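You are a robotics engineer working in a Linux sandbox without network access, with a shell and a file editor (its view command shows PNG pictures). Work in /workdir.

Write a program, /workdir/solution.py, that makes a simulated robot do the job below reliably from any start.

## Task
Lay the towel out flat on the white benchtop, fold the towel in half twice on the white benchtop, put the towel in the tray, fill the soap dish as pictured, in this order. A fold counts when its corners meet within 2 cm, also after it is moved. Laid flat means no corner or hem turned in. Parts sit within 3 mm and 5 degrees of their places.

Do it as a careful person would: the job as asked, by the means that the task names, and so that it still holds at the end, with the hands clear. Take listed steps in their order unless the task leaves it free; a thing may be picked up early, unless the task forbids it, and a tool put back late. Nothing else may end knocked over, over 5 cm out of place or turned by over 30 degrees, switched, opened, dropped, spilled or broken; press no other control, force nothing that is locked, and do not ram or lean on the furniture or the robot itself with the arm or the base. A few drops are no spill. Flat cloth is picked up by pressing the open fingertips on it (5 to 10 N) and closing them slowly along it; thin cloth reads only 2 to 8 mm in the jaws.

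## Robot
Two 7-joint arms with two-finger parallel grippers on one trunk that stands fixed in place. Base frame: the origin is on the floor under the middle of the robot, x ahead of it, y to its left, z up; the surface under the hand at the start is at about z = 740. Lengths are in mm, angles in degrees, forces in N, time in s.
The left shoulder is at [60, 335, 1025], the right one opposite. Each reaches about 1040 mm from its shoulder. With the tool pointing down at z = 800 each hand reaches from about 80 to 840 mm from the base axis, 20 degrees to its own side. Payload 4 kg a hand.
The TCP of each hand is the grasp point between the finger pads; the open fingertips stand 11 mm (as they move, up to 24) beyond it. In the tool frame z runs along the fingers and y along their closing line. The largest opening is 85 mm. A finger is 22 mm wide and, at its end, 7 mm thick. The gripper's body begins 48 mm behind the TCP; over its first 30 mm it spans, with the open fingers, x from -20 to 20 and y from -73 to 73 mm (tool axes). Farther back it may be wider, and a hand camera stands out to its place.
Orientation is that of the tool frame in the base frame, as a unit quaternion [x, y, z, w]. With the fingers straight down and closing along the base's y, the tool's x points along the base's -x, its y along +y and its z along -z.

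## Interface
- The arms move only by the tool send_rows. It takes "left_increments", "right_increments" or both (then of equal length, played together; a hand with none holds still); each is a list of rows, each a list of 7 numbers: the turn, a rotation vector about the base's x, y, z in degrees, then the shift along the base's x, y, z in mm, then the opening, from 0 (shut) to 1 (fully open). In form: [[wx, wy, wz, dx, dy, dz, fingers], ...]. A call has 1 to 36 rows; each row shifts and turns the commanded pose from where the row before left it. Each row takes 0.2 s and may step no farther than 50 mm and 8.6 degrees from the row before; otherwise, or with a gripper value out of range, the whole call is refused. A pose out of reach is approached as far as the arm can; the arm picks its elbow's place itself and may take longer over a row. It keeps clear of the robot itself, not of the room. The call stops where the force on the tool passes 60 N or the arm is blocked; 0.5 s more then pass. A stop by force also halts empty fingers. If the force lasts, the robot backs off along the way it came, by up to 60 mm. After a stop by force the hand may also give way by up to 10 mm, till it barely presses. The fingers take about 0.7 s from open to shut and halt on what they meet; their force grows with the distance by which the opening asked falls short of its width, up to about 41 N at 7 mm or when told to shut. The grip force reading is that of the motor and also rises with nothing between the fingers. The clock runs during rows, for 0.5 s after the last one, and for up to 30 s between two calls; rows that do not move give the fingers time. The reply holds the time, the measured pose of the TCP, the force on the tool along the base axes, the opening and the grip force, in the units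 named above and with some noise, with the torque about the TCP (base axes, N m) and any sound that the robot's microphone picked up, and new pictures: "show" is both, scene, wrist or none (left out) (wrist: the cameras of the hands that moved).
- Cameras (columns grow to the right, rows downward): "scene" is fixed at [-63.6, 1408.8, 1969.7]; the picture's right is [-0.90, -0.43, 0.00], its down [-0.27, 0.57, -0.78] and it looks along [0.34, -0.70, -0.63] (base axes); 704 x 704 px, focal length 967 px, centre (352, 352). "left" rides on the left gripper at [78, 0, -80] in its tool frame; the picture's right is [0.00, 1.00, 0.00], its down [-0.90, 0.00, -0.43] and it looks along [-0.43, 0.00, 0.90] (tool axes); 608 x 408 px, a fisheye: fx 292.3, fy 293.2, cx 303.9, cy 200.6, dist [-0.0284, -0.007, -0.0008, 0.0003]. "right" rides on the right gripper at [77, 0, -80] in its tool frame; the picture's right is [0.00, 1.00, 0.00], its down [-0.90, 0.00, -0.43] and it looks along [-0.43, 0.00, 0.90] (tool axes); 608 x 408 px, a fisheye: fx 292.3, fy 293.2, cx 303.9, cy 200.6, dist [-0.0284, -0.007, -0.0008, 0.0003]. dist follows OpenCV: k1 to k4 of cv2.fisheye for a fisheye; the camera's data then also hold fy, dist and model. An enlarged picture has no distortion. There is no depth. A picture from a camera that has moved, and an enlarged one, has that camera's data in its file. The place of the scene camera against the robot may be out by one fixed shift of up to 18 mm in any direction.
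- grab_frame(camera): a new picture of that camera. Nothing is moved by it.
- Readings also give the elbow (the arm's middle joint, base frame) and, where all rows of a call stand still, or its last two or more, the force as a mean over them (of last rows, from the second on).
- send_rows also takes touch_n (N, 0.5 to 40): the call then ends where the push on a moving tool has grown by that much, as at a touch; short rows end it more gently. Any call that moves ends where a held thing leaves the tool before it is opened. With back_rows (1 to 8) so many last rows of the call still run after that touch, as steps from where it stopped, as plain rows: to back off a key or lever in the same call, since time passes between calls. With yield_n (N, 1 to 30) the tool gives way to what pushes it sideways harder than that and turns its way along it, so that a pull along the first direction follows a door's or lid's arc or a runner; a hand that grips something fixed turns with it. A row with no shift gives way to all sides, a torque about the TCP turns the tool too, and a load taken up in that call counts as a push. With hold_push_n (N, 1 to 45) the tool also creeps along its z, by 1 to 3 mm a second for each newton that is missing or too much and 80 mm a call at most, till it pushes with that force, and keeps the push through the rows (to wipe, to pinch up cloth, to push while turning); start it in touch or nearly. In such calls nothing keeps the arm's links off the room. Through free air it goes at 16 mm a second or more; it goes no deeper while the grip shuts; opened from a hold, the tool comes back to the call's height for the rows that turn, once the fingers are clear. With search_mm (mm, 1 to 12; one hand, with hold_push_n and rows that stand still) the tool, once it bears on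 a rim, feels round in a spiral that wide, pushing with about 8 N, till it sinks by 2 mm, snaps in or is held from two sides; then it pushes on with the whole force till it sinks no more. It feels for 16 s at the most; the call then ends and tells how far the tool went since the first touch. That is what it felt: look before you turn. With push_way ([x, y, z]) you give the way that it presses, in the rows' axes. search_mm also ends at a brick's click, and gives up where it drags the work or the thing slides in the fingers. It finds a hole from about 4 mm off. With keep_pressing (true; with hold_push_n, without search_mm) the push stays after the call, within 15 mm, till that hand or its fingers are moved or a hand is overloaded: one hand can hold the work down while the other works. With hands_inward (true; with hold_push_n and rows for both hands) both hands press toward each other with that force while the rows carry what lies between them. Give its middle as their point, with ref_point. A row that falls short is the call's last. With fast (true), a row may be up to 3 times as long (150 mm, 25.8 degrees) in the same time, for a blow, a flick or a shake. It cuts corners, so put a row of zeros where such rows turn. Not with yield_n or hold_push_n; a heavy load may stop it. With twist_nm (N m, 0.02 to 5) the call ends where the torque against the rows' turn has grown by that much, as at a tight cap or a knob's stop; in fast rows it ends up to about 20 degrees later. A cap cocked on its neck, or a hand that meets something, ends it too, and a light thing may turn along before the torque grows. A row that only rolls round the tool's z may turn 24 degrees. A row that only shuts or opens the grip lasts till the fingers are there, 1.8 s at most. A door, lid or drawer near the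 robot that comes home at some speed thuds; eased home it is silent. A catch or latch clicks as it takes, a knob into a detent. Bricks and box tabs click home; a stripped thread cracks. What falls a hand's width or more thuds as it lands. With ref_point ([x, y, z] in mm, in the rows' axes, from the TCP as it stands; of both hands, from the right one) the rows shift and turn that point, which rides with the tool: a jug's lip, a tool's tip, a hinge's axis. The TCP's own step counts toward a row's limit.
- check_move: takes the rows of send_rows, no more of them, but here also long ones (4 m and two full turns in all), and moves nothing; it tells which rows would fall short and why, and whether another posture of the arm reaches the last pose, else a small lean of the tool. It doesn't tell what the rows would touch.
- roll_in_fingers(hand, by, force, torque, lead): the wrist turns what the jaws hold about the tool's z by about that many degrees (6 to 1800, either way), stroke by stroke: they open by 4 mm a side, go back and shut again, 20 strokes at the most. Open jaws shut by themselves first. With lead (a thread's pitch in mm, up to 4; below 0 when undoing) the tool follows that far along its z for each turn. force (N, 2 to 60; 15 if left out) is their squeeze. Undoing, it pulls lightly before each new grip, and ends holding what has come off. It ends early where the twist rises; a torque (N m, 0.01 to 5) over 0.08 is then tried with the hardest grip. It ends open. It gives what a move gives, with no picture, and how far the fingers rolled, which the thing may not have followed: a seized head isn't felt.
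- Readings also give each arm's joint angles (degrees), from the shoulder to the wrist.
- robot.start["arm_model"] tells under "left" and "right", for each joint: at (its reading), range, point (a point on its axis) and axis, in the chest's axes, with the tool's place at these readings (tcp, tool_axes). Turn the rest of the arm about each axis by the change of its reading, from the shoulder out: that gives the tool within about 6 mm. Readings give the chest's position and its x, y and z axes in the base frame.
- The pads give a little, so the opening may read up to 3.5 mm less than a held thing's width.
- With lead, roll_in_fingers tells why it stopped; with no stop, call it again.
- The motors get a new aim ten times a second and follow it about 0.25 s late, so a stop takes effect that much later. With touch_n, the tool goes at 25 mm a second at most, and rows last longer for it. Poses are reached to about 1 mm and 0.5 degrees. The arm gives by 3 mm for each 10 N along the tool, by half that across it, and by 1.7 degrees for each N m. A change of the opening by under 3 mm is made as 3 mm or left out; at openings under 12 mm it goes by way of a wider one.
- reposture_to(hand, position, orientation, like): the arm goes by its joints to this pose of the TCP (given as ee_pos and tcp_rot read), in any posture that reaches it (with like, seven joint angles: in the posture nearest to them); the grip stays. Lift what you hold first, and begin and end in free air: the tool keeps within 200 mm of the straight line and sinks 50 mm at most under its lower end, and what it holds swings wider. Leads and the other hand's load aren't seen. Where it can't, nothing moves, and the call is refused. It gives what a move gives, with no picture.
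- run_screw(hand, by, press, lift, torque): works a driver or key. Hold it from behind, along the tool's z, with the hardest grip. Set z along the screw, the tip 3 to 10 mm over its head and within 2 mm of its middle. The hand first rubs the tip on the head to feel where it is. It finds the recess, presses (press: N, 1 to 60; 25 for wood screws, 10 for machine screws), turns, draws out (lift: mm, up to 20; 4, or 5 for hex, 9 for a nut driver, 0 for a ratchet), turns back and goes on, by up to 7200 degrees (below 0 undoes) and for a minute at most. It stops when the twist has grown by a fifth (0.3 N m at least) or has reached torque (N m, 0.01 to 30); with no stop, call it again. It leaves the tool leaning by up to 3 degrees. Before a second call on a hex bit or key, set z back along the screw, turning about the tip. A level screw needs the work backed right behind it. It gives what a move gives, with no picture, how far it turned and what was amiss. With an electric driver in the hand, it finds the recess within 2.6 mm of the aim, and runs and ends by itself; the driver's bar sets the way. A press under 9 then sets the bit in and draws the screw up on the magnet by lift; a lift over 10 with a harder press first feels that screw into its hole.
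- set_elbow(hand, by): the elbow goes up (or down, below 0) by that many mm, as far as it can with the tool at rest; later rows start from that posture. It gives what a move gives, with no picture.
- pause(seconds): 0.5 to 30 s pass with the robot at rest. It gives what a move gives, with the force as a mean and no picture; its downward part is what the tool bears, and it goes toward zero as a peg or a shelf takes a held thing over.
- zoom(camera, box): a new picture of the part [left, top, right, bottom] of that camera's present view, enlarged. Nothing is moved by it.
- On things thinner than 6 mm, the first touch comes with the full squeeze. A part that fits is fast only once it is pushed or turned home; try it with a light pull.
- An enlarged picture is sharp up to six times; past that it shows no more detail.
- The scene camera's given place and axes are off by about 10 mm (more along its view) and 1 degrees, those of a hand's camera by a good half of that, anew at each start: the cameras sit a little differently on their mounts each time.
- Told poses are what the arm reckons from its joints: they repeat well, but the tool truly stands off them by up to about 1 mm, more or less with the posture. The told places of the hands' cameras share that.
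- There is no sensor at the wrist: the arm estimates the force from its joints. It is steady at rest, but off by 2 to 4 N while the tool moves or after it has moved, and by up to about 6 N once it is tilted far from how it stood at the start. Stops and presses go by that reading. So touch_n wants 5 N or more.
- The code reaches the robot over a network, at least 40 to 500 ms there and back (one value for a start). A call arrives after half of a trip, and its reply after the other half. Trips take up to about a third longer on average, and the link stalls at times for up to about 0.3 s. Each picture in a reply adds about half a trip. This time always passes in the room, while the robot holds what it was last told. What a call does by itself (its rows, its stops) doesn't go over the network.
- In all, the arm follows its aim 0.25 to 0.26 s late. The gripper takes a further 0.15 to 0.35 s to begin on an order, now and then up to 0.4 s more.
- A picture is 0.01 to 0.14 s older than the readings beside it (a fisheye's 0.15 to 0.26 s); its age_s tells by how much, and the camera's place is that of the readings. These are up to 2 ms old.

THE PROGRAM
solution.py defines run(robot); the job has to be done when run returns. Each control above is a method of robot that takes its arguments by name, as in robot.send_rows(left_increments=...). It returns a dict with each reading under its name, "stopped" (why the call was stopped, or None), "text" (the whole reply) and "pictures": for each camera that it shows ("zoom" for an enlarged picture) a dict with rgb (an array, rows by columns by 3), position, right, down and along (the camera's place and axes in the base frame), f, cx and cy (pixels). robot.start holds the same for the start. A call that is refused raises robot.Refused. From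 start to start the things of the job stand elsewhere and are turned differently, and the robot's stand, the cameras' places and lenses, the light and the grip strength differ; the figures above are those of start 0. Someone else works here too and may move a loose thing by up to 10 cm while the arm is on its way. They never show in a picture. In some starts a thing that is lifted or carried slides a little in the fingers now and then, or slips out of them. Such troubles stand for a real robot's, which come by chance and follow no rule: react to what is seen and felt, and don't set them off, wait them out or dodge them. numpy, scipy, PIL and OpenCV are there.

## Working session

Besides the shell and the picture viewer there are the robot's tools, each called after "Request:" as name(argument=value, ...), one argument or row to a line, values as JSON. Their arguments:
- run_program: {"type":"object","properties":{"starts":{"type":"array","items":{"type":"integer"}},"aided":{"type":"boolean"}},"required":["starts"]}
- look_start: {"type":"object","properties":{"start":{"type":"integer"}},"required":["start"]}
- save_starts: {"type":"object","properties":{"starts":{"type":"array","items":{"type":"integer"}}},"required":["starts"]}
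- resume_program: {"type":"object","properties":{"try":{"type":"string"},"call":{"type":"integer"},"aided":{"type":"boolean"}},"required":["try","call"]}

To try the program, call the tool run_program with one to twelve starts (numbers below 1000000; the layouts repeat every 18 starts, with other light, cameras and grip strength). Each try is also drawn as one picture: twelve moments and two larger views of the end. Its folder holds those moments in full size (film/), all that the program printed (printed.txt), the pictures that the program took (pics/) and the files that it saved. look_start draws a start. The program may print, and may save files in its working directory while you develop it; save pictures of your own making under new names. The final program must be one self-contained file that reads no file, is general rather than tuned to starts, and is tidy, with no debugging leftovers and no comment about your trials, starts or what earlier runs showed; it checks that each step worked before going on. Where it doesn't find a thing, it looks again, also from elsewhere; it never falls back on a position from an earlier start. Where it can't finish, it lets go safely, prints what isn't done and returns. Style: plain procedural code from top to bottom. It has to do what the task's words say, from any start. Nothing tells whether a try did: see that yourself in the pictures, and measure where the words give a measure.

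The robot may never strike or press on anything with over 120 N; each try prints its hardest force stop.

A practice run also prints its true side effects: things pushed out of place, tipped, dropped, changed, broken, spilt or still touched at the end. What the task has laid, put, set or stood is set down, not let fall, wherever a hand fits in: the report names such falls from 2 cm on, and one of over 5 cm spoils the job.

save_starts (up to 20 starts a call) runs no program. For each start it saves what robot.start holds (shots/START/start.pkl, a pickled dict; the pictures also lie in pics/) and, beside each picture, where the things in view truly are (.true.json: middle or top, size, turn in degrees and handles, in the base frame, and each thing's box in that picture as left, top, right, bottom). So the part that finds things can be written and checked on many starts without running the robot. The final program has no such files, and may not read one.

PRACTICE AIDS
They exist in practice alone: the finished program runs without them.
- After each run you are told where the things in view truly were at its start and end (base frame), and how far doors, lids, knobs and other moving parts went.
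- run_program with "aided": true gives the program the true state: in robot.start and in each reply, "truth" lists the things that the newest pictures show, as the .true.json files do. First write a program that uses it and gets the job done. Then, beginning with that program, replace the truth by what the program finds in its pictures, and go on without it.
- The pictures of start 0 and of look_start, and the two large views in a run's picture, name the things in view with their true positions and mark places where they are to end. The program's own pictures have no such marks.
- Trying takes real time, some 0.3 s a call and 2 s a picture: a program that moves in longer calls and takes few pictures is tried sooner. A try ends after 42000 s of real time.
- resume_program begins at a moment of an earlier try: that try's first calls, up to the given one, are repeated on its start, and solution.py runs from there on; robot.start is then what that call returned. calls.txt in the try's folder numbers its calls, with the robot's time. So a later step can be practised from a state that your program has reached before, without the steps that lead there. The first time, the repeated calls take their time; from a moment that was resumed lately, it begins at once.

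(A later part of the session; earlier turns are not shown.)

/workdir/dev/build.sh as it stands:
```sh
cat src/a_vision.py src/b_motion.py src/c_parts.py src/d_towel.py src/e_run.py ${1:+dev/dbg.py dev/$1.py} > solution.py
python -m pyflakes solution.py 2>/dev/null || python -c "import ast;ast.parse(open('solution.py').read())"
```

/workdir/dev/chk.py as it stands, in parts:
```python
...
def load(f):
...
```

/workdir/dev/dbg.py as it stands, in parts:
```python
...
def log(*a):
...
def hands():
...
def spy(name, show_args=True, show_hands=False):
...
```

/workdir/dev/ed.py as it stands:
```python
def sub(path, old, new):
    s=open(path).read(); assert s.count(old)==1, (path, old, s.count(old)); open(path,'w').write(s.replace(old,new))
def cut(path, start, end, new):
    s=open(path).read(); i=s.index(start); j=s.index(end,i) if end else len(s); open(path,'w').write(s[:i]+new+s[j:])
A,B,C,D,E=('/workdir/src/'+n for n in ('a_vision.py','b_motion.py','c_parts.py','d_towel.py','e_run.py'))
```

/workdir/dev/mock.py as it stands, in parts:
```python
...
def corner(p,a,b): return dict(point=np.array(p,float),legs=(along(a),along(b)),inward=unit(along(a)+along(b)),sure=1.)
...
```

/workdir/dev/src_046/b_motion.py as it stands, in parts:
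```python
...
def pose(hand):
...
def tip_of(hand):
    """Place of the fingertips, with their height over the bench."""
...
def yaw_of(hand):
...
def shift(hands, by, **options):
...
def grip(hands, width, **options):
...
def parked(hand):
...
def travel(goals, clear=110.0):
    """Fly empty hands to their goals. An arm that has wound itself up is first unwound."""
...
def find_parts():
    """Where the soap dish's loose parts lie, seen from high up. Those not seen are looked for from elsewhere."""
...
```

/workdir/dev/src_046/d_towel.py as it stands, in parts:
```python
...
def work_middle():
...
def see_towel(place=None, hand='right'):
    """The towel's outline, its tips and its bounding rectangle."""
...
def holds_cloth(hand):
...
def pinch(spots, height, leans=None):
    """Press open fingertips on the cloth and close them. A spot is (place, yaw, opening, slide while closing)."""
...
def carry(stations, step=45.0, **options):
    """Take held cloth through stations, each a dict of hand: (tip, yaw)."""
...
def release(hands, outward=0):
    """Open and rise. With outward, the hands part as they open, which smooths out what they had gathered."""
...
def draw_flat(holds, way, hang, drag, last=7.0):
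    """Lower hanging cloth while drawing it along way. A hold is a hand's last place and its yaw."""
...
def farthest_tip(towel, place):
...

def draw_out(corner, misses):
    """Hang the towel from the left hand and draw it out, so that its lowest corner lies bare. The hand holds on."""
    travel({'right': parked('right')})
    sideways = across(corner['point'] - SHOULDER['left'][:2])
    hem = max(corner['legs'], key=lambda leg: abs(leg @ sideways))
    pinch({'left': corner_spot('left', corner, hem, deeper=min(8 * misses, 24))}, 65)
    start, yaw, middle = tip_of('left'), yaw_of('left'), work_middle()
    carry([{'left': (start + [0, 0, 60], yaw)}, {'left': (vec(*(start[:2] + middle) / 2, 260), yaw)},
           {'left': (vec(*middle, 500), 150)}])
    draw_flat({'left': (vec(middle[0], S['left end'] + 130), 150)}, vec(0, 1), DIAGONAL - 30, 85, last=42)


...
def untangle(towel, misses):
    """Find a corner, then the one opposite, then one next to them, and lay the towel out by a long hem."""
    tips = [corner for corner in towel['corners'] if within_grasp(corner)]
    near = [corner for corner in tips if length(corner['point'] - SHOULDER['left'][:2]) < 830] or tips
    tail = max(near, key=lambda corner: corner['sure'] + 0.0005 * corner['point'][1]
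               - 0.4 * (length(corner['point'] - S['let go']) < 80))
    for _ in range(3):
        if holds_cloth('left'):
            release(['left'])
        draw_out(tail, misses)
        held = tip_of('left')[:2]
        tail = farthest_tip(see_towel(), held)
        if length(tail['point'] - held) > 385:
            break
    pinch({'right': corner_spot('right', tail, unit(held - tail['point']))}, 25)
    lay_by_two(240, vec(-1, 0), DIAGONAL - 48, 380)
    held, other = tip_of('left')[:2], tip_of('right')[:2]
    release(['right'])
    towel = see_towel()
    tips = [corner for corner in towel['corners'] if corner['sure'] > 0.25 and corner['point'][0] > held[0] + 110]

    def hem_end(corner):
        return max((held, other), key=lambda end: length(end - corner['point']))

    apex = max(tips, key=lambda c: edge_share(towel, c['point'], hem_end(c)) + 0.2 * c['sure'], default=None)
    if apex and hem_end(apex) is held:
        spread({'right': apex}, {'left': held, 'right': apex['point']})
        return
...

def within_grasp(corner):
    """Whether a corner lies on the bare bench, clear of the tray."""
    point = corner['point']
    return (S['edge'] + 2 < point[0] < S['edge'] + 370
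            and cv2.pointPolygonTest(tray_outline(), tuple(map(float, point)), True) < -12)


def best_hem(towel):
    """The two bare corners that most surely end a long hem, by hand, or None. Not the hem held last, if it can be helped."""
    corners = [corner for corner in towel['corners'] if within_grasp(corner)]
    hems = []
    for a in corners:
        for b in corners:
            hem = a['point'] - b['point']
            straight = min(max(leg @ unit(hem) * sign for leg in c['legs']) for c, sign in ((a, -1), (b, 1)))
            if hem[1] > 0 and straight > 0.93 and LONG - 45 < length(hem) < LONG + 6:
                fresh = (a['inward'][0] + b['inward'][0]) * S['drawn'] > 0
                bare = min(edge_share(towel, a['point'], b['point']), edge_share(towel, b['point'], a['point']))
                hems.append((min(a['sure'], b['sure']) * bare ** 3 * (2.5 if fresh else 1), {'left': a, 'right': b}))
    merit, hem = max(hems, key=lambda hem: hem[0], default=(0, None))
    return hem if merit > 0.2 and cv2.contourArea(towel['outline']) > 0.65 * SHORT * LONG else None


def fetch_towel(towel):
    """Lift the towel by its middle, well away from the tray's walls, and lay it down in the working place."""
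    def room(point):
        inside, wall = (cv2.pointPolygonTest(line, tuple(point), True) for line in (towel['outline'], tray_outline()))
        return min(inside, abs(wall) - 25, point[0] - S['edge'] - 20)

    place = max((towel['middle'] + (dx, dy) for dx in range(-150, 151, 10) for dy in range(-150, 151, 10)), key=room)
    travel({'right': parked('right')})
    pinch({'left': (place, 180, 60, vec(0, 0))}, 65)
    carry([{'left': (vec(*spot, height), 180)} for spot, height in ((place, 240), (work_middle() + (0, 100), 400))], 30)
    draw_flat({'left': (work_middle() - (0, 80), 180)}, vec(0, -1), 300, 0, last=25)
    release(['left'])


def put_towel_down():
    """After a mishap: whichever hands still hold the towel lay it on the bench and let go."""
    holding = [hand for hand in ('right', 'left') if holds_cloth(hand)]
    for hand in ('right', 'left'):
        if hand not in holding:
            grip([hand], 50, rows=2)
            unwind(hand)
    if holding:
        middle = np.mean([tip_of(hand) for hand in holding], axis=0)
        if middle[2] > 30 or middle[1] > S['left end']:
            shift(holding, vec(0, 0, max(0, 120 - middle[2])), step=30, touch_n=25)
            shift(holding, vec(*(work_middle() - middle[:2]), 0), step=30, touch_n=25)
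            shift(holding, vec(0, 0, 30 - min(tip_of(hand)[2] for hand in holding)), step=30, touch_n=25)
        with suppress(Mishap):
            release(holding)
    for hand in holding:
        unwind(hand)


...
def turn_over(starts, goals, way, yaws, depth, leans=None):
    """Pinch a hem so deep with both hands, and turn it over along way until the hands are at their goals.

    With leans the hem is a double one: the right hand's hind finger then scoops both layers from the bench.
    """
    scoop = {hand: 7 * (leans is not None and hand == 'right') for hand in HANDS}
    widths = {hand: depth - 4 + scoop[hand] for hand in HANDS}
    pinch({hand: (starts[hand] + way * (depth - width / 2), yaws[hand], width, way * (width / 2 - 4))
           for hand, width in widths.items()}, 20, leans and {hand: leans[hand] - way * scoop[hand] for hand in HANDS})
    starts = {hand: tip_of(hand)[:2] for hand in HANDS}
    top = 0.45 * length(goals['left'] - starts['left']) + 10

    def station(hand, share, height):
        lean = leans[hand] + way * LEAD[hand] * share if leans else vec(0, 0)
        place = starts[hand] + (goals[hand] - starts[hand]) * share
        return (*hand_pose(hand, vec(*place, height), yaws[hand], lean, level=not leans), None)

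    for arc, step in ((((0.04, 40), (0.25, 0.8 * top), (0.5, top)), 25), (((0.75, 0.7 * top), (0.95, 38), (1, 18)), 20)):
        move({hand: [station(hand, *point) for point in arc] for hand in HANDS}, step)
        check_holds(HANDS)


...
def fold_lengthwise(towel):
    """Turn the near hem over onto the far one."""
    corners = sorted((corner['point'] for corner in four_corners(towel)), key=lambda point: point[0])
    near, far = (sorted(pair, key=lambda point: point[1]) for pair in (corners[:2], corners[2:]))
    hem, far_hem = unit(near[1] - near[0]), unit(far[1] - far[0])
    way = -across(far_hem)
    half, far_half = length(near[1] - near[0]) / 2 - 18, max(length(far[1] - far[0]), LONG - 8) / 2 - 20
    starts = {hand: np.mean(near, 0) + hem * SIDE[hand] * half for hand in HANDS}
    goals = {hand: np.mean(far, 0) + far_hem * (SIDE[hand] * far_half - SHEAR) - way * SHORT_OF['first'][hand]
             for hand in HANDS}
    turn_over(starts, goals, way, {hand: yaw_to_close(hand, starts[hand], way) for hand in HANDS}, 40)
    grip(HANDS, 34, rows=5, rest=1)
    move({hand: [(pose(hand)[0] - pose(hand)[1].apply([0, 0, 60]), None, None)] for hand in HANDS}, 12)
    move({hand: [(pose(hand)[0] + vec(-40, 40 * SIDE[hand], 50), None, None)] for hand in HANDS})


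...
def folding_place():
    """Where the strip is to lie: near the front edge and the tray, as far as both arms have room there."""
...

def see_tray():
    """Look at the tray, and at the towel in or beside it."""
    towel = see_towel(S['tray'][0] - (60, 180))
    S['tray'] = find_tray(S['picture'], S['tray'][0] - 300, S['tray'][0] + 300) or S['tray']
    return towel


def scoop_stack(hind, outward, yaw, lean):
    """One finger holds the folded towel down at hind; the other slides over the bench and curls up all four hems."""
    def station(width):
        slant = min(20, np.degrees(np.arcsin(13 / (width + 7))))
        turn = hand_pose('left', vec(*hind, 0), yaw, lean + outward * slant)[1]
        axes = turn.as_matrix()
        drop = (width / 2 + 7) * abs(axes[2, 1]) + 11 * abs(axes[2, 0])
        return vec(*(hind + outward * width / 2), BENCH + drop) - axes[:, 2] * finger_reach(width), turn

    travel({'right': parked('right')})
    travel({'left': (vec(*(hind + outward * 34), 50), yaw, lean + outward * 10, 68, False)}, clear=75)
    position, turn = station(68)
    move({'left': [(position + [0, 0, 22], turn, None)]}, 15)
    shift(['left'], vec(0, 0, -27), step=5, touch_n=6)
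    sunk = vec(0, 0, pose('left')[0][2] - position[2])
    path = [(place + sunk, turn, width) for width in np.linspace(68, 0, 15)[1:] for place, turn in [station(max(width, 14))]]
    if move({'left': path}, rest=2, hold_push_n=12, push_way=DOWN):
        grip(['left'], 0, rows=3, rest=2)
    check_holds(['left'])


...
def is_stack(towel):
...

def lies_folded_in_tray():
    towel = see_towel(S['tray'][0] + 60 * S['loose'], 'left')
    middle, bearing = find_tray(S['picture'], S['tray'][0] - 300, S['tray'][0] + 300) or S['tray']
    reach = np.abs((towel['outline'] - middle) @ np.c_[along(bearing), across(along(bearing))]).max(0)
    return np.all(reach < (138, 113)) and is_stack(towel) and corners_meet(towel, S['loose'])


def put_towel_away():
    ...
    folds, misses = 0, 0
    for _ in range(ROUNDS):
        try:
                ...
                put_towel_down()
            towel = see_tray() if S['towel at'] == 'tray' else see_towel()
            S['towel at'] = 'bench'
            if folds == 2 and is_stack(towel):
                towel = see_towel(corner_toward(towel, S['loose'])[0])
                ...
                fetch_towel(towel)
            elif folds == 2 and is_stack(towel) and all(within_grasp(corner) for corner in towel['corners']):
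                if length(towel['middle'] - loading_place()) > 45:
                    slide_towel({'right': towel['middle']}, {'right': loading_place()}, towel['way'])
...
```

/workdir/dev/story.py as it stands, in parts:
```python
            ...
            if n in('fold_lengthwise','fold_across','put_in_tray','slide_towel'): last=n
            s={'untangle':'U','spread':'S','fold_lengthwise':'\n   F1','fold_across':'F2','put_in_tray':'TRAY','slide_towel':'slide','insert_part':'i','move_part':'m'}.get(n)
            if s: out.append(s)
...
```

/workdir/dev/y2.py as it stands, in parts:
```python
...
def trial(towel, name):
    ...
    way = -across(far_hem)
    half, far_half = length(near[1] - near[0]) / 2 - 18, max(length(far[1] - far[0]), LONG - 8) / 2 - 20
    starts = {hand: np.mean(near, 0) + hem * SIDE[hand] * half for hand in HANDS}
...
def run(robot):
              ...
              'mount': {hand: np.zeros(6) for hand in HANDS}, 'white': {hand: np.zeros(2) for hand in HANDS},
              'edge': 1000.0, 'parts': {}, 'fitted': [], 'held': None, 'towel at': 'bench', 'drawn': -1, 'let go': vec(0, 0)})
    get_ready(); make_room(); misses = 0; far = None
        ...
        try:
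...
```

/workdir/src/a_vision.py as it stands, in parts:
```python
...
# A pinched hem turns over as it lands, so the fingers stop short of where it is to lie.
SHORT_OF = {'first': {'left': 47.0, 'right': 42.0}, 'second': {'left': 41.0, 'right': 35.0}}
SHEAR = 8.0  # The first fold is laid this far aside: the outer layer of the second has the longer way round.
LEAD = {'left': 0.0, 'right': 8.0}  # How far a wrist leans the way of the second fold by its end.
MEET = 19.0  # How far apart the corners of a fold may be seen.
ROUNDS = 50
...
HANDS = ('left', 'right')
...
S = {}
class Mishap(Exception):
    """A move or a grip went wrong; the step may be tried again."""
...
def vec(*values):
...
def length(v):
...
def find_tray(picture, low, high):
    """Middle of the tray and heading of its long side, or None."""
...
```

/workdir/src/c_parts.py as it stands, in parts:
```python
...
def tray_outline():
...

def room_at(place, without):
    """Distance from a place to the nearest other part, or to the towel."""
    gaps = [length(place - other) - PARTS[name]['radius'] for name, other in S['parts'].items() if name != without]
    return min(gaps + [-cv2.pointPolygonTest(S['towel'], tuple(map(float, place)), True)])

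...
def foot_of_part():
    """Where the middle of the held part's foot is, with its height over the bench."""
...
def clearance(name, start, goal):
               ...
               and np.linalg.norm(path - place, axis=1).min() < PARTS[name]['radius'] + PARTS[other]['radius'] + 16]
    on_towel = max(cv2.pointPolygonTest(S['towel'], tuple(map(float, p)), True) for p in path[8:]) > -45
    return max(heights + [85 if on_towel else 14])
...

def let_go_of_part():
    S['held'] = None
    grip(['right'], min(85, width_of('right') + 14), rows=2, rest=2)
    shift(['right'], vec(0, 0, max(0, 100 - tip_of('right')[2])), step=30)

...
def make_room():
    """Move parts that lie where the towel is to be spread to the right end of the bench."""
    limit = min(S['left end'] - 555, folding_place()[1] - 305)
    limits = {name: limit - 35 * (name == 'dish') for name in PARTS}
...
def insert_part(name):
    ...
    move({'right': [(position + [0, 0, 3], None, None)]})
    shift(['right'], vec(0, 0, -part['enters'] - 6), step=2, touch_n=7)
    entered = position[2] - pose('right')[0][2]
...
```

```bash
cd /workdir && cp -r src dev/src_048 && cat > /tmp/e1.py <<'EOF'
exec(open('dev/ed.py').read())
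sub(A,"SHORT_OF = {'first': {'left': 47.0, 'right': 42.0}, 'second': {'left': 41.0, 'right': 35.0}}","SHORT_OF = {'first': {'left': 38.0, 'right': 33.0}, 'second': {'left': 45.0, 'right': 39.0}}")
sub(A,"SHEAR = 8.0 ","SHEAR = 4.0 ")
sub(A,"MEET = 19.0","MEET = 20.0")
sub(D,"""    With leans the hem is a double one: the right hand's hind finger then scoops both layers from the bench.
    \"\"\"
    scoop = {hand: 7 * (leans is not None and hand == 'right') for hand in HANDS}
""","""    The hind fingers scoop the hem from the bench. With leans it is a double one, which the left hand takes at the crease.
    \"\"\"
    scoop = {'left': 0 if leans else 7, 'right': 7}
""")
sub(D,"for hand in HANDS}, 40)\n    grip(HANDS, 34","for hand in HANDS}, 28)\n    grip(HANDS, 34")
sub(D,"LONG - 8) / 2 - 20","LONG - 8) / 2 - 22")
# insertion
cut(C,"    shift(['right'], vec(0, 0, -part['enters'] - 6), step=2, touch_n=7)","    let_go_of_part()\n\n\ndef sits_in_dish","""    touched = shift(['right'], vec(0, 0, -part['enters'] - 8), step=2, touch_n=7)
    if not touched or position[2] - pose('right')[0][2] < part['enters'] - 2.5:
        raise Mishap(f'the {name} did not go into the dish')
    if name == 'lid':
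        shift(['right'], vec(0, 0, 0), rows=5, hold_push_n=12)
    else:
        shift(['right'], vec(0, 0, max(1.5, rim + 0.5 - tip_of('right')[2])))
""")
# tray distance
sub(C,'''def room_at(place, without):''','''def depth_in(outline, point):
    """How far a point lies inside an outline; below zero outside it."""
    return cv2.pointPolygonTest(outline, tuple(map(float, point)), True)


def room_at(place, without):''')
sub(C,"[-cv2.pointPolygonTest(S['towel'], tuple(map(float, place)), True)]","[-depth_in(S['towel'], place)]")
sub(C,"max(cv2.pointPolygonTest(S['towel'], tuple(map(float, p)), True) for p in path[8:])","max(depth_in(S['towel'], point) for point in path[8:])")
cut(D,"def within_grasp(corner):","def best_hem",'''def within_grasp(corner):
    """Whether a corner lies on the bare bench, with room for the fingers beside the tray."""
    return (S['edge'] + 2 < corner['point'][0] < S['edge'] + 370
            and depth_in(tray_outline(), corner['point'] + 30 * corner['inward']) < -45)


''')
cut(D,"def fetch_towel(towel):","def put_towel_down",'''def draw_back():
    """Lift what the left hand holds clear of the tray, lay it down in the working place and let go."""
    place, yaw = tip_of('left')[:2], yaw_of('left')
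    travel({'right': parked('right')})
    carry([{'left': (vec(*place, 240), yaw)}, {'left': (vec(*(work_middle() + (0, 100)), 400), 180)}], 30)
    draw_flat({'left': (work_middle() - (0, 80), 180)}, vec(0, -1), 300, 0, last=25)
    release(['left'])


def fetch_towel(towel):
    """Take the towel by its middle, well away from the tray's walls, to the working place."""
    def room(point):
        return min(depth_in(towel['outline'], point), abs(depth_in(tray_outline(), point)) - 25, point[0] - S['edge'] - 20)

    place = max((towel['middle'] + (dx, dy) for dx in range(-150, 151, 10) for dy in range(-150, 151, 10)), key=room)
    travel({'right': parked('right')})
    pinch({'left': (place, 180, 60, vec(0, 0))}, 65)
    draw_back()


''')
sub(D,"""               - 0.4 * (length(corner['point'] - S['let go']) < 80))
    for _ in range(3):
        if holds_cloth('left'):
            release(['left'])
        draw_out(tail, misses)
        held = tip_of('left')[:2]
        tail = farthest_tip(see_towel(), held)
""","""               - 0.4 * (length(corner['point'] - S['let go']) < 80))
    deeper = min(8 * misses, 24)
    if is_stack(towel):
        tail = max(tips, key=lambda corner: corner['point'] @ S['loose'])
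        deeper = max(deeper, 16)
    for _ in range(3):
        if holds_cloth('left'):
            release(['left'])
        draw_out(tail, deeper)
        held, deeper = tip_of('left')[:2], min(8 * misses, 24)
        tail = farthest_tip(see_towel(), held)
        if not within_grasp(tail):
            draw_back()
            return
""")
sub(D,"def draw_out(corner, misses):","def draw_out(corner, deeper):")
sub(D,"deeper=min(8 * misses, 24))}, 65)","deeper=deeper)}, 65)")
sub(D,"all(within_grasp(corner) for corner in towel['corners']):\n                if length","clear_of_tray(towel):\n                if length")
sub(D,"def lies_folded_in_tray():","""def clear_of_tray(towel):
    tray = tray_outline()
    return max(depth_in(tray, point) for point in towel['outline'][::10]) < 0


def lies_folded_in_tray():""")
sub(E,"'drawn': -1, 'let go': vec(0, 0)})","'drawn': -1, 'let go': vec(0, 0), 'loose': vec(1, -1)})")
EOF
python /tmp/e1.py && sh dev/build.sh x1; cat dev/traymove.py; grep -n "pointPolygonTest" src/*.py
```

```text
import sys,glob,pickle,numpy as np,cv2
for run in sys.argv[1:]:
  for d in sorted(glob.glob('runs/%s*'%run)):
    out=[]
    for f in sorted(glob.glob(d+'/v*.pkl')):
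        p=pickle.load(open(f,'rb')); v=np.nan_to_num(p['view'].astype(np.float32)); low=p['low']
        w=((v[...,0]>0.12)&(v[...,1]>0.36*v[...,0]+0.02)).astype(np.uint8); w=cv2.morphologyEx(w,cv2.MORPH_OPEN,np.ones((9,9),np.uint8))
        n,l,st,_=cv2.connectedComponentsWithStats(w)
        if n<2: out.append('-'); continue
        k=1+st[1:,4].argmax(); out.append('%s:%d'%(f[-6:-4],st[k,0]+low[1]))
    print(d[5:],' '.join(out))
src/a_vision.py:267:        if cv2.pointPolygonTest(outline, tuple(map(float, line[i] + (back[i] + ahead[i]) / 2)), False) < 0:
src/a_vision.py:296:    gap = max(-cv2.pointPolygonTest(outline, tuple(map(float, p)), True) for p in rim)
src/c_parts.py:13:    return cv2.pointPolygonTest(outline, tuple(map(float, point)), True)
src/d_towel.py:397:    return ([start] + [p for p in points if cv2.pointPolygonTest(towel['outline'], tuple(map(float, p)), False) > 0])[-1]
```

```bash
cd /workdir && python - <<'EOF'
exec(open('dev/ed.py').read())
sub(D,"""300, 0, last=25)
    release(['left'])""","""300, 0, last=25)
    S['let go'] = tip_of('left')[:2]
    release(['left'])""")
EOF
cat > /tmp/tr.py <<'EOF'
import sys,glob,pickle,numpy as np,cv2
sys.path.insert(0,'/workdir')
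import importlib.util
src=open('/workdir/src/a_vision.py').read(); exec(src)
for d in sorted(glob.glob('/workdir/runs/04[68]*')):
    out=[]
    for f in sorted(glob.glob(d+'/v*.pkl'))[:14]:
        p=pickle.load(open(f,'rb')); v=np.nan_to_num(p['view'].astype(np.float32)); low=p['low']
        out.append('%d,%d'%tuple(p['tray'][0]))
    print(d[-10:], sorted(set(out)))
EOF
python /tmp/tr.py; ls runs/046_start18/pics | head -20; cat runs/046_start18/printed.txt | head
```

```text
46_start18 ['684,356']
46_start19 ['646,232']
46_start20 ['540,274']
46_start21 ['676,225']
46_start22 ['571,314']
46_start23 ['414,273', '415,272']
46_start24 ['618,333']
46_start26 ['631,325']
46_start27 ['633,451']
46_start29 ['582,361', '583,357']
46_start33 ['521,445']
46_start35 ['558,226']
48_start18 ['684,355']
48_start19 ['646,231']
48_start22 ['571,313']
48_start26 ['632,325']
48_start29 ['584,358']
48_start33 ['521,446']
000_left.json
000_left.png
000_right.json
000_right.png
000_scene.json
000_scene.png
006_right.json
006_right.png
009_right.json
009_right.png
010_zoom.json
010_zoom.png
012_right.json
012_right.png
014_zoom.json
014_zoom.png
016_right.json
016_right.png
017_zoom.json
017_zoom.png
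```

```bash
cd /workdir && grep -h " ready " runs/0{3,4}*/log.txt | awk '{print int($4), int($5), int($6), int($6-$5)}' | sort -n -k4 | awk '{k=int($1/8)" "int($2/20); if(!(k in s)){s[k]=1; print}}'
```

```text
338 -564 87 651
326 -562 91 653
376 -566 94 660
376 -466 195 661
374 -466 196 662
370 -568 96 664
224 -464 203 667
326 -464 205 669
374 -514 163 677
224 -562 127 689
222 -564 126 690
274 -512 182 694
374 -414 287 701
422 -614 93 707
424 -616 92 708
326 -414 297 711
274 -614 154 768
```

```bash
cd /workdir && python - <<'EOF'
exec(open('dev/ed.py').read())
sub(C,"limit = min(S['left end'] - 555, folding_place()[1] - 305)","limit = max(min(S['left end'] - 555, folding_place()[1] - 305), S['right end'] + 80)")
cut(D,"def see_tray():","def scoop_stack",'''def tray_in_picture():
    return find_tray(S['picture'], S['tray'][0] - 300, S['tray'][0] + 300) or S['tray']


def see_tray():
    """Look at the tray, and at the towel in or beside it."""
    towel = see_towel(S['tray'][0] - (60, 180))
    S['tray'] = tray_in_picture()
    return towel


def see_work():
    """Look at the towel. The working place lies beside the tray: where that has been moved, room is made anew."""
    towel = see_tray() if S['towel at'] == 'tray' else see_towel()
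    if length(tray_in_picture()[0] - S['tray'][0]) > 25:
        see_tray()
    if abs(tray_outline()[:, 1].min() - S['left end']) > 20:
        S['left end'] = float(tray_outline()[:, 1].min())
        find_parts()
        make_room()
    S['towel at'] = 'bench'
    return towel


''')
sub(D,"""            towel = see_tray() if S['towel at'] == 'tray' else see_towel()
            S['towel at'] = 'bench'
            if folds == 2""","""            towel = see_work()
            if folds == 2""")
sub(D,"middle, bearing = find_tray(S['picture'], S['tray'][0] - 300, S['tray'][0] + 300) or S['tray']","middle, bearing = tray_in_picture()")
EOF
cat >> dev/x1.py <<'EOF'
_tip, _lg = tray_in_picture, let_go_of_part
def tray_in_picture():
    r = _tip(); log('TRAYPIC', 'none' if r is S['tray'] else (r[0] - S['tray'][0], r[1] - S['tray'][1])); return r
def let_go_of_part():
    log('LETGO', S['held'], hands(), foot_of_part() if S['held'] else ''); _lg()
spy('draw_back', 2)
EOF
python - <<'EOF'
import re
s=open('/workdir/dev/story.py').read()
s=s.replace("'move_part':'m'}","'move_part':'m','draw_back':'BACK','fetch_towel':'FETCH'}")
open('/workdir/dev/story.py','w').write(s)
EOF
grep -h " ready " runs/046*/log.txt | head -2 | cut -c1-200; sh dev/build.sh x1; cat > /tmp/lim.py <<'EOF'
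exec(''.join(open('/workdir/src/'+n).read() for n in ('a_vision.py','b_motion.py','c_parts.py','d_towel.py')))
import glob,re
seen=set()
for f in glob.glob('/workdir/runs/0[34]*/log.txt'):
    for l in open(f):
        if ' ready ' in l:
            e,r,le=map(float,l.split()[3:6]); k=(round(e/25),round(r/25),round(le/12))
            if k in seen: continue
            seen.add(k); S.update({'edge':e,'right end':r,'left end':le})
            print(e,r,le,'limit-right',round(min(le-555,folding_place()[1]-305)-r), folding_place()-(e,le))
EOF
python /tmp/lim.py
```

```text
  51.7 #18 ready 376 -464 200 {soap:(603,-406) grid:(557,-166) loofah:(593,-310) dish:(700,-225) lid:(429,-405)} ((685,356),21.5) {left:(0.00,0.00) right:(-0.01,0.03)} {left:(0.00,0.00,0.00,0.00,0.00,
  47.4 #18 ready 424 -616 92.2 {soap:(539,-303) grid:(585,-559) loofah:(474,-479) dish:(565,-444) lid:(701,-426)} ((647,232),-12.4) {left:(0.00,0.00) right:(-0.02,0.04)} {left:(0.00,0.00,0.00,0.00,0.0
274.0 -512.0 183.0 limit-right 140 [ 170. -220.]
376.0 -464.0 200.0 limit-right 109 [  92. -220.]
326.0 -564.0 116.0 limit-right 125 [ 170. -220.]
224.0 -562.0 127.0 limit-right 134 [ 157. -220.]
224.0 -464.0 203.0 limit-right 112 [ 157. -220.]
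374.0 -514.0 165.0 limit-right 124 [ 105. -220.]
374.0 -414.0 287.0 limit-right 86 [  92. -310.]
338.0 -564.0 87.3 limit-right 96 [ 170. -220.]
376.0 -466.0 195.0 limit-right 106 [  92. -220.]
324.0 -564.0 94.2 limit-right 103 [ 157. -220.]
326.0 -414.0 297.0 limit-right 116 [ 118. -290.]
274.0 -614.0 154.0 limit-right 213 [ 170. -220.]
324.0 -464.0 213.0 limit-right 122 [ 144. -240.]
222.0 -564.0 126.0 limit-right 135 [ 170. -220.]
374.0 -464.0 256.0 limit-right 135 [  92. -280.]
424.0 -616.0 92.2 limit-right 153 [  92. -220.]
272.0 -514.0 185.0 limit-right 144 [ 170. -220.]
326.0 -562.0 91.1 limit-right 98 [ 170. -230.]
326.0 -562.0 116.0 limit-right 123 [ 170. -220.]
370.0 -568.0 96.0 limit-right 109 [ 131. -220.]
326.0 -464.0 205.0 limit-right 114 [ 144. -230.]
```

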